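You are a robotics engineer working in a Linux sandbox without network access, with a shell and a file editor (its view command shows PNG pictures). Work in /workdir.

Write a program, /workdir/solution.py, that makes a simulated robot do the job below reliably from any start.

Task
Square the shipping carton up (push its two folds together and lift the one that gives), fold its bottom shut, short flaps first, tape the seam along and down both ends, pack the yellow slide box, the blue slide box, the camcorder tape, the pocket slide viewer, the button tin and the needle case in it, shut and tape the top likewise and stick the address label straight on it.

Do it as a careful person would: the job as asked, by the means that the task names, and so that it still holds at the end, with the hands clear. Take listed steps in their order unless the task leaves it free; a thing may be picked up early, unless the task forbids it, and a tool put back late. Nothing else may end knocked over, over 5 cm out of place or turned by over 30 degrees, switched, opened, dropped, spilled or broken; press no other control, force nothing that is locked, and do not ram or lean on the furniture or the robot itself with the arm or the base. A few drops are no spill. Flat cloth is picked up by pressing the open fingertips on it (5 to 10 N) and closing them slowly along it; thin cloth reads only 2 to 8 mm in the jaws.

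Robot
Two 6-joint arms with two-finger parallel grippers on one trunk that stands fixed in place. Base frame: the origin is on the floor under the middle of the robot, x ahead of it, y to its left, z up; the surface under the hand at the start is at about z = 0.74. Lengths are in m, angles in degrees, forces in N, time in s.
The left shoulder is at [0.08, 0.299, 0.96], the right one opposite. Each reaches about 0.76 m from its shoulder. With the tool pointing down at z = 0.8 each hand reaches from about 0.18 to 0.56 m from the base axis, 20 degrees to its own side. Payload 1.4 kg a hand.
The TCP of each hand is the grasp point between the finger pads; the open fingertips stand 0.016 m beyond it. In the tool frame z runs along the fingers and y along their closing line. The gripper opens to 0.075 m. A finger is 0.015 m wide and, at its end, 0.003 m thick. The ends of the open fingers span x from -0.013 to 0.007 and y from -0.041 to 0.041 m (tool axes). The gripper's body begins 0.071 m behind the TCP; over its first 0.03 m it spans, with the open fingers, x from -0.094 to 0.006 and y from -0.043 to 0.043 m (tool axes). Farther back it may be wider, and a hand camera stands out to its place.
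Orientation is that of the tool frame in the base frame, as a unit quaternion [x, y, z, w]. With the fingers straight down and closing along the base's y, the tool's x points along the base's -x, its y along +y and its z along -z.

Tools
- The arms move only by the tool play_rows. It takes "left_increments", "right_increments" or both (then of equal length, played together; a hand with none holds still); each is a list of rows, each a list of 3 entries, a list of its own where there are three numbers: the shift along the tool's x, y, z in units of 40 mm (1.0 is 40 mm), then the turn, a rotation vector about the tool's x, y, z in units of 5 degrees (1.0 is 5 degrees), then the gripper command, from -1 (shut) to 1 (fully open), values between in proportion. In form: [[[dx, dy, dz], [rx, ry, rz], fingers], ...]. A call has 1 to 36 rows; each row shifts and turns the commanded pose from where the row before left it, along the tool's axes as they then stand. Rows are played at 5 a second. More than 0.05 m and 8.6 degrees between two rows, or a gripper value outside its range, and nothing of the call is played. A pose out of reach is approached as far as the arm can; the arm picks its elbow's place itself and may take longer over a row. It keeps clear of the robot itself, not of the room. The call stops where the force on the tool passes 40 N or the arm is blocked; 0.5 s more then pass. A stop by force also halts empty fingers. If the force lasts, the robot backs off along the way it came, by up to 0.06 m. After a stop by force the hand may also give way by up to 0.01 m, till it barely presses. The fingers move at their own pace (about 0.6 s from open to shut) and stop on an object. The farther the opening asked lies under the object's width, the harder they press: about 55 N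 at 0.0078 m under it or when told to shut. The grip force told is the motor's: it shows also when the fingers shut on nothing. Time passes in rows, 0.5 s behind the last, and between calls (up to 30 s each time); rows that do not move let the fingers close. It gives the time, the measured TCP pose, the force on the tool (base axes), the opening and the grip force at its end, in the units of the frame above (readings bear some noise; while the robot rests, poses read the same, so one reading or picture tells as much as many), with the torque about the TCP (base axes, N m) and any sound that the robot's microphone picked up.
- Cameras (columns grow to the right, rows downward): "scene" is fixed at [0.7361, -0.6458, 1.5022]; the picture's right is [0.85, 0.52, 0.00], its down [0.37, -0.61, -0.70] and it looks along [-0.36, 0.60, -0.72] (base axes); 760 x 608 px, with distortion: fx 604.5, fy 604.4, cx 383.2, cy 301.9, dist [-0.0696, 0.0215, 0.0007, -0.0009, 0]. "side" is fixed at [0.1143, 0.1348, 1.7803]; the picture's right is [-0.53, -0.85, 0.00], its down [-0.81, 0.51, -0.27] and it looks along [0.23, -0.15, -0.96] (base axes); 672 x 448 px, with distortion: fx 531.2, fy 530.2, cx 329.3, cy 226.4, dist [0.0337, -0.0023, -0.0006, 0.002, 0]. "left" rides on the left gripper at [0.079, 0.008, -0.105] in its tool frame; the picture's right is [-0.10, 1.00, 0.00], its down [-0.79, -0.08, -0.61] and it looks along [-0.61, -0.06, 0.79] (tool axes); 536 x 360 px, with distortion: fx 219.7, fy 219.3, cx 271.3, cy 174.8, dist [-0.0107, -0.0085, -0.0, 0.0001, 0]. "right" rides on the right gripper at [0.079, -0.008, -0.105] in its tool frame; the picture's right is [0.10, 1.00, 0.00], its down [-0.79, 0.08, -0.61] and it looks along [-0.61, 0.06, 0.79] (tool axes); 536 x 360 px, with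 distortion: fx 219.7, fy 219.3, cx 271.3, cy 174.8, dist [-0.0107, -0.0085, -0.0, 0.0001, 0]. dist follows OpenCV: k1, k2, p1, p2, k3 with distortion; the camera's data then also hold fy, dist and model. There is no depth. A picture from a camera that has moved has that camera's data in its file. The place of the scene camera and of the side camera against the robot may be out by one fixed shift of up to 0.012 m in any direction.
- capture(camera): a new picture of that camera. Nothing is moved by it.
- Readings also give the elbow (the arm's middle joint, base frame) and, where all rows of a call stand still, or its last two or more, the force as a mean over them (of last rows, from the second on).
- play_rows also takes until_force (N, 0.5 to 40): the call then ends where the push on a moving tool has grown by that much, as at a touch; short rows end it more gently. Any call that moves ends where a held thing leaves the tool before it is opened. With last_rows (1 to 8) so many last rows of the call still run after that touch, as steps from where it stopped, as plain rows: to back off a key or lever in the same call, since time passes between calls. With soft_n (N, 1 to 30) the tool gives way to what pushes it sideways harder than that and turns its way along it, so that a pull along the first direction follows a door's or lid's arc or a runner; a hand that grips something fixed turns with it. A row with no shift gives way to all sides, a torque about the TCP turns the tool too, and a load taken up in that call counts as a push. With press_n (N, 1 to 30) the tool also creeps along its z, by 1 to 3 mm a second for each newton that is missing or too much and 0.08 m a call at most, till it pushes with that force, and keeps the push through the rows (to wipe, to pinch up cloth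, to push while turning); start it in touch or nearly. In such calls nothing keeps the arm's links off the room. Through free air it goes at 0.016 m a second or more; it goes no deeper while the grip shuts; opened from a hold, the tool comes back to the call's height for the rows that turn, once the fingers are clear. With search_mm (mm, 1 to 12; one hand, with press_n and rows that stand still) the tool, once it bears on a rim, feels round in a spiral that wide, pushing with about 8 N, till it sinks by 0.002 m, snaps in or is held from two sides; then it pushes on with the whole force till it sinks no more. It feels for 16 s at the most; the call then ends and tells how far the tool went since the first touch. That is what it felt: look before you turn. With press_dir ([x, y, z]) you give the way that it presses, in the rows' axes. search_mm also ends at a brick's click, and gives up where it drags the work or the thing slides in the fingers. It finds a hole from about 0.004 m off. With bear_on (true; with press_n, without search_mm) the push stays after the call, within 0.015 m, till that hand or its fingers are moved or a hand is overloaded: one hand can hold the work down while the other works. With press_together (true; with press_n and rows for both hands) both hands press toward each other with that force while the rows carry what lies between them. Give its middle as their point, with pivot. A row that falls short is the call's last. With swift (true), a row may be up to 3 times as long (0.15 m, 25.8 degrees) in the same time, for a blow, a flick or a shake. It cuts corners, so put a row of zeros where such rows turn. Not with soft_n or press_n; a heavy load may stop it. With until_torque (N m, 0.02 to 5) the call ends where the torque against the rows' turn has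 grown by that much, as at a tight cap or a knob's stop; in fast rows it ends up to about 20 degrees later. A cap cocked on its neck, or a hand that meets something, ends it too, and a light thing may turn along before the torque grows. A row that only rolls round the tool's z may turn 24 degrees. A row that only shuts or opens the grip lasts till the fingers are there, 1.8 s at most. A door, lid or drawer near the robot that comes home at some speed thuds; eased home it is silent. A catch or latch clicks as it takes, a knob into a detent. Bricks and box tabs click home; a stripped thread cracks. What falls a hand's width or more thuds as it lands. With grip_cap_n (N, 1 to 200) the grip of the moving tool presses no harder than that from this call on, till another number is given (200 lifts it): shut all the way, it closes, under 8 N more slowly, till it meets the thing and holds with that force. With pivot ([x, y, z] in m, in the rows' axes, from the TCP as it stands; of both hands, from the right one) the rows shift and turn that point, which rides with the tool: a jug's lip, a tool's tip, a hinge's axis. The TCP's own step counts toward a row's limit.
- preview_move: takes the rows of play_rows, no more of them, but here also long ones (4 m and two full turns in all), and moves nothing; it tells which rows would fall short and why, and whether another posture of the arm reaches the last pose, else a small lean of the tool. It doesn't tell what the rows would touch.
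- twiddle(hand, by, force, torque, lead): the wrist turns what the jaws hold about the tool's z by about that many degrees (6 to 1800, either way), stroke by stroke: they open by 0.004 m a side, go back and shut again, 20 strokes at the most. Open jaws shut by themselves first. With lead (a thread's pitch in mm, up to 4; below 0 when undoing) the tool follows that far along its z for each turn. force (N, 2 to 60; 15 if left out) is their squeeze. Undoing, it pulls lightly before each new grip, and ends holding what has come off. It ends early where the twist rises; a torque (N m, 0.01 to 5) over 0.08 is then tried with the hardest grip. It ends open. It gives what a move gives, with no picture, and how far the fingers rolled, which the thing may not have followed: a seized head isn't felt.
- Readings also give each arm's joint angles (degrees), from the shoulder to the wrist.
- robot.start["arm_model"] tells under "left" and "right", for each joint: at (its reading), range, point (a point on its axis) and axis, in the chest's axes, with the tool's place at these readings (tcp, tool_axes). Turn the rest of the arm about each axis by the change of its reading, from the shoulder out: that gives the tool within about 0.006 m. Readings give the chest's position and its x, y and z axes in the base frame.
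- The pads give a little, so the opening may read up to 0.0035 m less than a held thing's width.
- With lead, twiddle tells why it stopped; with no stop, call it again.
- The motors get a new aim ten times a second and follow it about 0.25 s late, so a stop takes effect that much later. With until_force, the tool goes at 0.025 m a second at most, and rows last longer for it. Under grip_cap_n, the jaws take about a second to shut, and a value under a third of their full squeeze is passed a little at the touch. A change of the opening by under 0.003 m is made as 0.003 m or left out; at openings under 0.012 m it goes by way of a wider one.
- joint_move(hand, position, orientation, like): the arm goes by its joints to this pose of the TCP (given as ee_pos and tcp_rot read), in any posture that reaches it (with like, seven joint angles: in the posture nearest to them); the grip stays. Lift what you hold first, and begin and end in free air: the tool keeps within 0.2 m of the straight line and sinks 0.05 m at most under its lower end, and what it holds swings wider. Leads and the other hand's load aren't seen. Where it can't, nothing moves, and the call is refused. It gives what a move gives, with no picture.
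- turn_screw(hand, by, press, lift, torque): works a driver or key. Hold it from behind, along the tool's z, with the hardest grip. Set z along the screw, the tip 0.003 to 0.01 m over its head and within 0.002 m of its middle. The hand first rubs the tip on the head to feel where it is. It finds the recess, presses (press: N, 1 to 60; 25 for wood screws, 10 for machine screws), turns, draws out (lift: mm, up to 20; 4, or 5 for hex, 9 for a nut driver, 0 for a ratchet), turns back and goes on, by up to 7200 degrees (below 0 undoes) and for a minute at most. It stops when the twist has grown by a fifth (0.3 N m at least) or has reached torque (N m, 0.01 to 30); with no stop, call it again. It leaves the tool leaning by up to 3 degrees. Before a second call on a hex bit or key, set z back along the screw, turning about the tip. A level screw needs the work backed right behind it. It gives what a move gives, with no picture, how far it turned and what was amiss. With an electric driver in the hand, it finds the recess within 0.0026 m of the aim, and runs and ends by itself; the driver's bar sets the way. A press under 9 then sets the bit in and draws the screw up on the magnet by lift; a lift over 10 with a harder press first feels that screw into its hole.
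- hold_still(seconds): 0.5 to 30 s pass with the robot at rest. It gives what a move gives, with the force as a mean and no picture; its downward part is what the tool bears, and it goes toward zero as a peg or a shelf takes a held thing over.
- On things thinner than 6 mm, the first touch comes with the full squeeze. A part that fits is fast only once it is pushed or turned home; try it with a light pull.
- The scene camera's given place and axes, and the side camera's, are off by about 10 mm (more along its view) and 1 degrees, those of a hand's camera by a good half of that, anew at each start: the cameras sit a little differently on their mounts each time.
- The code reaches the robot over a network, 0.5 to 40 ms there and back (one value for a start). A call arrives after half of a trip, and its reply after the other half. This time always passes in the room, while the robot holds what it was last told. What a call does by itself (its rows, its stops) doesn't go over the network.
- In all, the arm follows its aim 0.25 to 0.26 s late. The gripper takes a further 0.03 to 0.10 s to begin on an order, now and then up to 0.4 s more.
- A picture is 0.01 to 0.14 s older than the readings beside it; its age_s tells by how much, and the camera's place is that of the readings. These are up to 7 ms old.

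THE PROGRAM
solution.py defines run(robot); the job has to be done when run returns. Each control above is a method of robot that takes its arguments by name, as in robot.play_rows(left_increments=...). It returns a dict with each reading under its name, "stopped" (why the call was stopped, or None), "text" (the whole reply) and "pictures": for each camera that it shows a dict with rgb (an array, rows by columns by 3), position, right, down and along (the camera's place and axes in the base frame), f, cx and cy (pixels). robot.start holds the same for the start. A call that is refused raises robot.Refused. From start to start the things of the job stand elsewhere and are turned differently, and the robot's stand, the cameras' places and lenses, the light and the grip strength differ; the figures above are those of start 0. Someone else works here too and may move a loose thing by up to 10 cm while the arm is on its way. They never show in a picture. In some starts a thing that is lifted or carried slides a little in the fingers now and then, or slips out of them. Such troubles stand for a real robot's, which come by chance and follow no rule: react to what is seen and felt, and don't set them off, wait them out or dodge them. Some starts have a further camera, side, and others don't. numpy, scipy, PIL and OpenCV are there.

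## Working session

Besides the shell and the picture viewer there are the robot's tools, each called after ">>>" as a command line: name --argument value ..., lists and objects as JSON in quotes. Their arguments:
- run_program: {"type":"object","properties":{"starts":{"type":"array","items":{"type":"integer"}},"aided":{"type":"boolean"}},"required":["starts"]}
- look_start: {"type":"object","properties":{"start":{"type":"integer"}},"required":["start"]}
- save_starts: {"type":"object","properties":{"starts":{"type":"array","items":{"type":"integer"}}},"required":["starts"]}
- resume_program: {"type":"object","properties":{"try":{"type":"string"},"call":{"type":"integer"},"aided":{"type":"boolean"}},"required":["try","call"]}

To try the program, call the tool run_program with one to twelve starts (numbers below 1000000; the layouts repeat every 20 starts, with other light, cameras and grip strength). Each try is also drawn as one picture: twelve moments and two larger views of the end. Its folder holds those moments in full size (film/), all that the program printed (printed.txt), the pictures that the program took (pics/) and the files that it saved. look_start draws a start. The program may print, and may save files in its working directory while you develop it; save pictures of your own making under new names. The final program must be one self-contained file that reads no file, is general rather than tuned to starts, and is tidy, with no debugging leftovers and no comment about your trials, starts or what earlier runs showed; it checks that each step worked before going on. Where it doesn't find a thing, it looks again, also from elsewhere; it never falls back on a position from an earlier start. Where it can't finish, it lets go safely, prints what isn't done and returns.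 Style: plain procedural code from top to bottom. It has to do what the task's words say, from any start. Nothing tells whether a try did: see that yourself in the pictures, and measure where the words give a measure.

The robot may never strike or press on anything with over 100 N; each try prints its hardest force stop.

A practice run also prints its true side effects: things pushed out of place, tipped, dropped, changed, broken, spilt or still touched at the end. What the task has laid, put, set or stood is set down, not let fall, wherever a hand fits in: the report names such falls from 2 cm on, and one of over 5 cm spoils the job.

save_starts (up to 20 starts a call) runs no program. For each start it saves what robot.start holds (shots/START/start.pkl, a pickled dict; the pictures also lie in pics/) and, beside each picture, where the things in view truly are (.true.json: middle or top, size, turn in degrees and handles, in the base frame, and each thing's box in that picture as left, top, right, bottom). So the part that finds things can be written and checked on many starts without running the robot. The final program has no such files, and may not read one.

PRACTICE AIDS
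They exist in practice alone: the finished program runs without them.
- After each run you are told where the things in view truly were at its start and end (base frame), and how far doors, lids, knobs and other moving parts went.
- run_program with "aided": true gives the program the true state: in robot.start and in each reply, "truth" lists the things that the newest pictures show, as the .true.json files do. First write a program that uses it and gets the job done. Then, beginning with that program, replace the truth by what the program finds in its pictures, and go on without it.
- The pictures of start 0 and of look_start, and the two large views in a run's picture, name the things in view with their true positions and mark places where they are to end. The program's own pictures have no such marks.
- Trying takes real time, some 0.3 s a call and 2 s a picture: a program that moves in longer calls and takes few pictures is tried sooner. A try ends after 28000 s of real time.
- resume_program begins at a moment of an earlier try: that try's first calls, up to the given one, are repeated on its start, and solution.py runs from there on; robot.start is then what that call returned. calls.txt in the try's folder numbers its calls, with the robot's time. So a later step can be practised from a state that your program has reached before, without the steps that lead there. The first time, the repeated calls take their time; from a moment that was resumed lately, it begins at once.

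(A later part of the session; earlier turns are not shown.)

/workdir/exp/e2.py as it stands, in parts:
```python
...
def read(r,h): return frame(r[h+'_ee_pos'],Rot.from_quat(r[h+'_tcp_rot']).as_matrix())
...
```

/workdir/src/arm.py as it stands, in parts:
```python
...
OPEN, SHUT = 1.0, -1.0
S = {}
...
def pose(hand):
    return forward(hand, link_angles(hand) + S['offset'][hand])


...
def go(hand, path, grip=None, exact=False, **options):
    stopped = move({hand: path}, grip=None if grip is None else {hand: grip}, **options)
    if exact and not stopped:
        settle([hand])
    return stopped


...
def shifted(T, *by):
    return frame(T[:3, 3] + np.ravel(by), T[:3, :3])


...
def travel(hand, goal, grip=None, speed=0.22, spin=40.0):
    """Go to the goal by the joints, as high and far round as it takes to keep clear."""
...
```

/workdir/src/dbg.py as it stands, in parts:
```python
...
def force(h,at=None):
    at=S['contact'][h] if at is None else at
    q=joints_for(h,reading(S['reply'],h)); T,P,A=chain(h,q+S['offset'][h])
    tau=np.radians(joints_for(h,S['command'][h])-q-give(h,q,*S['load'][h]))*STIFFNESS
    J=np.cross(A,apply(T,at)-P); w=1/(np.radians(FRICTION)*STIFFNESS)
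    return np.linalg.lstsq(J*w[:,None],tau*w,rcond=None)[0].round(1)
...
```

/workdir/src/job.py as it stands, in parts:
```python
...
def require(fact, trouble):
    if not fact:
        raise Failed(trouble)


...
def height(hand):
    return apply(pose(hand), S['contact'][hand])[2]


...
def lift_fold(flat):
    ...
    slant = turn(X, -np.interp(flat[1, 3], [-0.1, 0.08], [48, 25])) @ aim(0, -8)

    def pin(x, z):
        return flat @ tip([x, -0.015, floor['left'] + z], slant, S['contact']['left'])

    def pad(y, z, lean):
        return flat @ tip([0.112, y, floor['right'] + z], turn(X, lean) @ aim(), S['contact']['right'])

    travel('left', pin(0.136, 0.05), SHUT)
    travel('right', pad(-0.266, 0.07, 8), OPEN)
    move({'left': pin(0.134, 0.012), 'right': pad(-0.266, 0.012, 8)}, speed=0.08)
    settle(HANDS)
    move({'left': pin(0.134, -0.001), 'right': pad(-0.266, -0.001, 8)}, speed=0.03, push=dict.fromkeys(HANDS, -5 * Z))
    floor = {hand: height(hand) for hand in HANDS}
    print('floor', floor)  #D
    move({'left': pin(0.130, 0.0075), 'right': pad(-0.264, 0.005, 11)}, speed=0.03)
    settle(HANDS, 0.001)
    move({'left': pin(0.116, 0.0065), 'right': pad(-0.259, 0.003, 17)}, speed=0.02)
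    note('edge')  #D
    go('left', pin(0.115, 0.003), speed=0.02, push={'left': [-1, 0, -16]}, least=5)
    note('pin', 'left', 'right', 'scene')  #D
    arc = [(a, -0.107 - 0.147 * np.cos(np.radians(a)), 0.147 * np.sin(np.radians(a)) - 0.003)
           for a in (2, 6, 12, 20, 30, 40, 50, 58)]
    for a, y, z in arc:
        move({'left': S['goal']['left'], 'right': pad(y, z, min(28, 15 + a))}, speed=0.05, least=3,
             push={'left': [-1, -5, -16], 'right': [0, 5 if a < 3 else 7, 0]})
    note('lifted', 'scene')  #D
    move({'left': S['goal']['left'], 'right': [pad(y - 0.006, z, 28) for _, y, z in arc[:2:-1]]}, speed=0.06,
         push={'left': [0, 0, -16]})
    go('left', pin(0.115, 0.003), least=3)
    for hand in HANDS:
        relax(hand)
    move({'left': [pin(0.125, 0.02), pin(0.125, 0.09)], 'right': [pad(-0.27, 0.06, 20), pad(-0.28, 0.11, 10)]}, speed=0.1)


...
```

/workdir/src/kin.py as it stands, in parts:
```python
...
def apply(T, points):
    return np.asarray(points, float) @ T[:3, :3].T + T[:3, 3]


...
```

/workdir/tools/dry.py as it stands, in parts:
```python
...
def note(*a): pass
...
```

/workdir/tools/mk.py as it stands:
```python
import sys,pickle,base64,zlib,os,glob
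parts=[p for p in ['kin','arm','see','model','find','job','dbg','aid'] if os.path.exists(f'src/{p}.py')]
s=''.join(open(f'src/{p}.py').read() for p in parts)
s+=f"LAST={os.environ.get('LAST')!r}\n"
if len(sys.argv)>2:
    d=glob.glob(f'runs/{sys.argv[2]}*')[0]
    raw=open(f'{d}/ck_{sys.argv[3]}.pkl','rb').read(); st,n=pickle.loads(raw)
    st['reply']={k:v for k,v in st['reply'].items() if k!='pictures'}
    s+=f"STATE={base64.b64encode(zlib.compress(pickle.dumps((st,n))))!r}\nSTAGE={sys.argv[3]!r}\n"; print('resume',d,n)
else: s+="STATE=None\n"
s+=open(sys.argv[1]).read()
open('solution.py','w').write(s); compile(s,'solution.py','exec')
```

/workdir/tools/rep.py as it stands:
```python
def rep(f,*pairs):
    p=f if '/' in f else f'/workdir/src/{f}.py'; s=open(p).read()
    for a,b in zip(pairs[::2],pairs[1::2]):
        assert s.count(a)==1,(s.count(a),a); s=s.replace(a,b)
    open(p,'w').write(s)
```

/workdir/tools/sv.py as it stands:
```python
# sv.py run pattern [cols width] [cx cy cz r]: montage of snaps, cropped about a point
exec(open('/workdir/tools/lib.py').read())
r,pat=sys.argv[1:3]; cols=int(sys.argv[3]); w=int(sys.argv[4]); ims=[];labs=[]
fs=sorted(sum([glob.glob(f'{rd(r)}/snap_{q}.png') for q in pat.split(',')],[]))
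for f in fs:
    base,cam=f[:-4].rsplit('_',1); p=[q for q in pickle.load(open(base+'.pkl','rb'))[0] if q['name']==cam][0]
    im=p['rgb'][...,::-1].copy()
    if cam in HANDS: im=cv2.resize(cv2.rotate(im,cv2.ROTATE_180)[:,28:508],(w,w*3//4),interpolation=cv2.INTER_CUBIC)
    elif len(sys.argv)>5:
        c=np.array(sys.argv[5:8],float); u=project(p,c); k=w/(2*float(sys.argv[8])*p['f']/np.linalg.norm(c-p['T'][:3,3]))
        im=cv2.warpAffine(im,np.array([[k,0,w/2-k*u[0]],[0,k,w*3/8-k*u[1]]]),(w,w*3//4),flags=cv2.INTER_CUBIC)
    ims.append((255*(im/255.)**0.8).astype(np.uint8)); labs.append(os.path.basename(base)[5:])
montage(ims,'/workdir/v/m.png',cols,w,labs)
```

```bash
cd /workdir && head -c 700 runs/056*/printed.txt; grep -c . runs/056*/calls.txt; python3 tools/sv.py 056 '01_pin*' 3 560 0.43 0.03 0.76 0.06
```

```text
0 flat [0.313, 0.042, 0.751] -90.0 0 rbf=0 rw=2 bbf=0 bw=178 lbf=0
floor {'left': np.float64(0.7491066811485811), 'right': np.float64(0.7486426620154304)}
edge
      l [0.43  0.03  0.749] e[ 1  3 -6] f[0 0 0] w0.0 r [ 0.43  -0.215  0.755] e[5 2 3] f[0 0 0] w75.2
1 pin [0.308, 0.042, 0.751] -88.0 0 ftf=0 ltf=0 btf=0 rw=2 bw=178 rtf=0
      l [0.431 0.03  0.749] e[ 3  3 -3] f[ -1  -1 -16] w0.0 r [ 0.43  -0.215  0.755] e[5 2 3] f[0 0 0] w75.2
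2 lifted None None None ftf=0 ltf=0 btf=0 rtf=0 lw=2 bw=178 rw=2
      l [0.431 0.029 0.749] e[ 3  2 -3] f[ -1  -5 -16] w0.0 r [ 0.426 -0.106  0.882] e[ 1 37 12] f[0 0 0] w75.2
CHECK open 80 t 98.1
3 flat None None None ftf=0 btf=0 ltf=0 rtf=0 rw=2 bw=178
111
```

View /workdir/v/m.png

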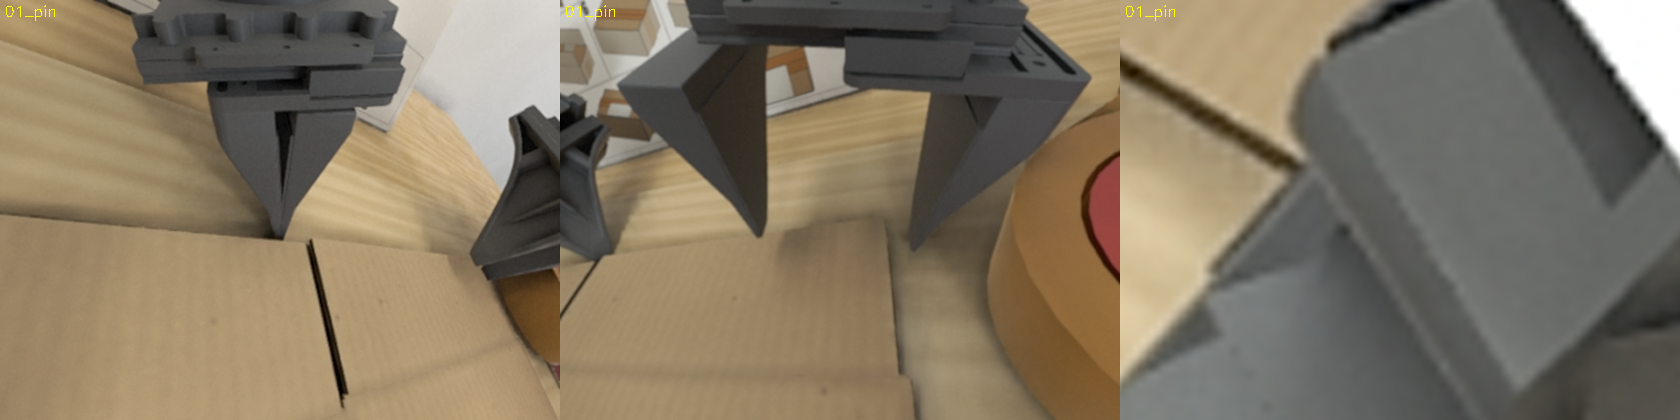

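```bash
cd /workdir && python3 - <<'EOF'
exec(open('/workdir/tools/rep.py').read())
s=open('src/job.py').read()
a=s[s.index("    travel('left', pin(0.136, 0.05), SHUT)"):s.index("    note('pin'")]
rep('job',a,"""    def touch(hand, T):
        go(hand, shifted(T, 0, 0, 0.022), speed=0.1)
        go(hand, T, speed=0.04, push={hand: -5 * Z})
        return height(hand)

    travel('left', pin(0.136, 0.05), SHUT)
    floor['left'] = touch('left', pin(0.136, 0))
    x = 0.116 + (S['goal']['left'] - pose('left'))[0, 3]
    for _ in range(12):
        layers = (touch('left', pin(x, 0.003)) - floor['left']) / 0.0035
        print('layers', round(x, 4), round(layers, 2), apply(pose('left'), S['contact']['left']))  #D
        if abs(layers - 1) < 0.5:
            break
        x += 0.0018 if layers > 1 else -0.005
    require(abs(layers - 1) < 0.5, 'the fingertips did not find the edge of the flat carton')
    go('left', pin(x - 0.001, 0.003), push={'left': [-1, 0, -16]}, least=4)
    travel('right', pad(-0.267, 0.07, 10), OPEN)
    go('right', pad(-0.267, 0.03, 12), speed=0.1, exact=True)
    floor['right'] = touch('right', pad(-0.266, 0, 14))
    print('floor', floor)  #D
    go('right', pad(-0.258, 0.002, 17), speed=0.03)
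""","[0.112, y, floor","[0.109, y, floor","    note('lifted', 'scene')  #D\n","    note('lifted', 'scene')  #D\n    assert force('right')[1] > 1.5  #D\n")
EOF
LAST=folded python3 tools/mk.py exp/j1.py 005 cal
```

```text
resume runs/005_start14 51
```

>>> resume_program --try "005_start14" --call 51 --aided true

```text
start 14: the program crashed; ended at 94 s after 27 calls; force stops 0; side effects: keep board is still touched; picture: runs/057_start14/film.png
truly, at the start (base frame, m): shipping carton middle [0.313, 0.042, 0.751], turned -90.0 degrees; yellow slide box middle [0.533, 0.291, 0.762], turned 116.0 degrees; shipping carton inside top [0.271, 0.042, 0.827], turned -90.0 degrees; blue slide box middle [0.485, 0.381, 0.764], turned 169.0 degrees; camcorder tape middle [0.336, 0.228, 0.758], turned 0.0 degrees; pocket slide viewer middle [0.231, 0.227, 0.766], turned -90.0 degrees; button tin middle [0.268, 0.307, 0.762], turned -74.0 degrees; needle case middle [0.345, 0.374, 0.759], turned 103.0 degrees; address label middle [0.421, -0.457, 0.824], turned -90.0 degrees; shipping carton back bottom flap middle [0.227, -0.108, 0.76], turned to 0.0 degrees (shut 90.0, open 0.0); shipping carton back wall middle [0.314, -0.107, 0.76], turned to 178.0 degrees (shut 90.0, open 0.0); shipping carton front bottom flap middle [0.226, 0.042, 0.751], turned to 0.0 degrees (shut 90.0, open 0.0); packing board middle [0.343, -0.062, 0.744], turned -90.0 degrees; shipping carton left bottom flap middle [0.23, 0.077, 0.757], turned to 0.0 degrees (shut 90.0, open 0.0); shipping carton left wall middle [0.312, 0.078, 0.757], turned to 2.0 degrees (shut 90.0, open 0.0); shipping carton right bottom flap middle [0.232, -0.143, 0.753], turned to -0.0 degrees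 (shut 90.0, open 0.0)
truly, at the end (base frame, m): yellow slide box middle [0.533, 0.29, 0.762], turned 116.0 degrees; shipping carton inside top [0.249, 0.054, 0.827], turned -84.0 degrees; blue slide box middle [0.485, 0.381, 0.764], turned 169.0 degrees; camcorder tape middle [0.336, 0.228, 0.758], turned 0.0 degrees; pocket slide viewer middle [0.231, 0.227, 0.766], turned -90.0 degrees; button tin middle [0.268, 0.307, 0.762], turned -74.0 degrees; needle case middle [0.345, 0.374, 0.759], turned 103.0 degrees; address label middle [0.421, -0.457, 0.824], turned -90.0 degrees; shipping carton front top flap middle [0.377, 0.068, 0.751], turned to -0.0 degrees (shut 90.0, open 0.0); shipping carton left top flap middle [0.369, 0.103, 0.757], turned to -0.1 degrees (shut 90.0, open 0.0); shipping carton back top flap middle [0.394, -0.081, 0.76], turned to 0.0 degrees (shut 90.0, open 0.0); packing board middle [0.343, -0.062, 0.744], turned -90.0 degrees; shipping carton left wall middle [0.287, 0.093, 0.757], turned to 2.0 degrees (shut 90.0, open 0.0); shipping carton back wall middle [0.308, -0.09, 0.76], turned to 178.0 degrees (shut 90.0, open 0.0); shipping carton right wall middle [0.312, -0.125, 0.753], turned to 2.0 degrees (shut 90.0, open 0.0); shipping carton front bottom flap middle [0.205, 0.049, 0.751], turned to 0.0 degrees (shut 90.0, open 0.0)
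truly, parts that move: shipping carton back bottom flap turns from 90 (shut) to 0 (open) degrees: 0 at the start, 0 to 0 on the way, 0 at the end; shipping carton back wall turns from 90 (shut) to 0 (open) degrees: 178 at the start, 178 to 178 on the way, 178 at the end; shipping carton front bottom flap turns from 90 (shut) to 0 (open) degrees: 0 at the start, 0 to 0 on the way, 0 at the end; shipping carton left bottom flap turns from 90 (shut) to 0 (open) degrees: 0 at the start, 0 to 0 on the way, 0 at the end; shipping carton left wall turns from 90 (shut) to 0 (open) degrees: 2 at the start, 2 to 2 on the way, 2 at the end; shipping carton right bottom flap turns from 90 (shut) to 0 (open) degrees: -0 at the start, -0 to -0 on the way, -0 at the end; shipping carton right wall turns from 90 (shut) to 0 (open) degrees: 2 at the start, 2 to 2 on the way, 2 at the end; shipping carton right top flap turns from 90 (shut) to 0 (open) degrees: -0 at the start, -0 to 0.1 on the way, 0.1 at the end
0 flat [0.313, 0.042, 0.751] -90.0 0 rbf=0 rw=2 bbf=0 bw=178 rtf=0
layers 0.1183 -0.06 [0.433 0.03  0.749]
layers 0.1133 0.52 [0.425 0.032 0.751]
floor {'left': np.float64(0.7494455821515431), 'right': np.float64(0.7513239770318885)}
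1 pin [0.302, 0.042, 0.751] -87.0 0 ftf=0 rtf=0 ltf=0 btf=0 rw=2
      l [0.426 0.031 0.749] e[ 1  4 -3] f[ -1  -1 -16] w0.0 r [ 0.422 -0.217  0.751] e[ 0 -1 -2] f[0 0 1] w74.8
2 lifted None None None ftf=0 ltf=0 btf=0 rtf=0 lw=2 bw=178 rw=2
      l [0.425 0.03  0.75 ] e[ 0  3 -3] f[ -1  -6 -16] w0.0 r [ 0.421 -0.108  0.882] e[-1 35  9] f[0 0 0] w75.2
Traceback (most recent call last):
  File "solution.py", line 1138, in run
    globals()['s_'+n](); check(n)
    ~~~~~~~~~~~~~~~~~^^
  File "solution.py", line 1123, in s_open
    lift_fold(flat)
    ~~~~~~~~~^^^^^^
  File "solution.py", line 711, in lift_fold
    assert force('right')[1] > 1.5  #D
           ^^^^^^^^^^^^^^^^^^^^^^^
AssertionError
```

```bash
cd /workdir && ls -la . src exp tools && wc -l src/*.py
```

```text
.:
total 112
drwxr-xr-x 10 agent agent  4096 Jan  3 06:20 .
drwxr-xr-x 22 root  root   4096 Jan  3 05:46 ..
drwxr-xr-x  2 agent agent  4096 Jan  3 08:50 exp
drwxr-xr-x  2 agent agent  4096 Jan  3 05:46 pics
drwxr-xr-x 60 agent agent  4096 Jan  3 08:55 runs
drwxr-xr-x 22 agent agent  4096 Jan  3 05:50 shots
-rw-r--r--  1 agent agent 63822 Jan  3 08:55 solution.py
drwxr-xr-x  2 agent agent  4096 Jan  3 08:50 src
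drwxr-xr-x  3 agent agent  4096 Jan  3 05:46 start0
drwxr-xr-x  2 agent agent  4096 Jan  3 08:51 tools
drwxr-xr-x  2 agent agent  4096 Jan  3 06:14 v

exp:
total 144
drwxr-xr-x  2 agent agent 4096 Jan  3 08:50 .
drwxr-xr-x 10 agent agent 4096 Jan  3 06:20 ..
-rw-r--r--  1 agent agent 1319 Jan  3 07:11 e10.py
-rw-r--r--  1 agent agent 1044 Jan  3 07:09 e11.py
-rw-r--r--  1 agent agent 1236 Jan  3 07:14 e12.py
-rw-r--r--  1 agent agent  948 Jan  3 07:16 e13.py
-rw-r--r--  1 agent agent 1224 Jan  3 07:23 e14.py
-rw-r--r--  1 agent agent 2512 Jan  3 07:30 e15.py
-rw-r--r--  1 agent agent 1287 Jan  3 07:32 e16.py
-rw-r--r--  1 agent agent 2585 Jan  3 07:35 e17.py
-rw-r--r--  1 agent agent 1389 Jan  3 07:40 e18.py
-rw-r--r--  1 agent agent 2497 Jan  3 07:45 e19.py
-rw-r--r--  1 agent agent 2198 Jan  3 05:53 e2.py
-rw-r--r--  1 agent agent 2019 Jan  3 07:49 e20.py
-rw-r--r--  1 agent agent 2427 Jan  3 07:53 e21.py
-rw-r--r--  1 agent agent 1082 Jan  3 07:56 e22.py
-rw-r--r--  1 agent agent 2157 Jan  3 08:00 e23.py
-rw-r--r--  1 agent agent 2018 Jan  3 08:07 e24.py
-rw-r--r--  1 agent agent 2314 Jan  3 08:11 e25.py
-rw-r--r--  1 agent agent 1927 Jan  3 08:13 e26.py
-rw-r--r--  1 agent agent 1283 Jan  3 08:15 e27.py
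-rw-r--r--  1 agent agent 1327 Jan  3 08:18 e28.py
-rw-r--r--  1 agent agent 2049 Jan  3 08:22 e29.py
-rw-r--r--  1 agent agent  831 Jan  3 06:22 e3.py
-rw-r--r--  1 agent agent  688 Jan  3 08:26 e30.py
-rw-r--r--  1 agent agent  835 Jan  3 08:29 e31.py
-rw-r--r--  1 agent agent 1030 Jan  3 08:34 e32.py
-rw-r--r--  1 agent agent 1419 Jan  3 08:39 e33.py
-rw-r--r--  1 agent agent 1209 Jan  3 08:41 e34.py
-rw-r--r--  1 agent agent 1316 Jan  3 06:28 e4.py
-rw-r--r--  1 agent agent 1038 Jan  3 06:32 e5.py
-rw-r--r--  1 agent agent 1292 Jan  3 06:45 e6.py
-rw-r--r--  1 agent agent 2024 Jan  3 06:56 e7.py
-rw-r--r--  1 agent agent 1697 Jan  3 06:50 e8.py
-rw-r--r--  1 agent agent 2660 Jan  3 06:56 e9.py
-rw-r--r--  1 agent agent 1360 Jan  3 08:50 j1.py

src:
total 72
drwxr-xr-x  2 agent agent  4096 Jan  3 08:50 .
drwxr-xr-x 10 agent agent  4096 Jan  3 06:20 ..
-rw-r--r--  1 agent agent  1301 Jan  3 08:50 aid.py
-rw-r--r--  1 agent agent 13864 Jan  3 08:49 arm.py
-rw-r--r--  1 agent agent  6124 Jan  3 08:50 dbg.py
-rw-r--r--  1 agent agent 16140 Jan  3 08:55 job.py
-rw-r--r--  1 agent agent  3530 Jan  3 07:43 kin.py
-rw-r--r--  1 agent agent  1808 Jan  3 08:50 model.py
-rw-r--r--  1 agent agent  9371 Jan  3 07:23 see.py

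tools:
total 84
drwxr-xr-x  2 agent agent 4096 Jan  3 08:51 .
drwxr-xr-x 10 agent agent 4096 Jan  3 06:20 ..
-rw-r--r--  1 agent agent 1580 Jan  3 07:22 body.py
-rw-r--r--  1 agent agent 3134 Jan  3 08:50 dry.py
-rw-r--r--  1 agent agent  918 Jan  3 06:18 fit1.py
-rw-r--r--  1 agent agent 3099 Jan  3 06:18 fit2.py
-rw-r--r--  1 agent agent  214 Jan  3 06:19 fit3.py
-rw-r--r--  1 agent agent 2988 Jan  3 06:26 fit4.py
-rw-r--r--  1 agent agent 3308 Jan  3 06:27 fit5.py
-rw-r--r--  1 agent agent 1252 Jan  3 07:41 guard.py
-rw-r--r--  1 agent agent 1758 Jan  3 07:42 guard2.py
-rw-r--r--  1 agent agent  911 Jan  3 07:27 lay.py
-rw-r--r--  1 agent agent 2411 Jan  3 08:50 lib.py
-rw-r--r--  1 agent agent  685 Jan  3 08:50 mk.py
-rw-r--r--  1 agent agent  838 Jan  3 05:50 mont.py
-rw-r--r--  1 agent agent  216 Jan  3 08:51 rep.py
-rw-r--r--  1 agent agent 9795 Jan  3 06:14 sfm.py
-rw-r--r--  1 agent agent  960 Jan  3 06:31 sv.py
-rw-r--r--  1 agent agent 1206 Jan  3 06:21 trk.py
   20 src/aid.py
  299 src/arm.py
   94 src/dbg.py
  366 src/job.py
  102 src/kin.py
   41 src/model.py
  189 src/see.py
 1111 total
```

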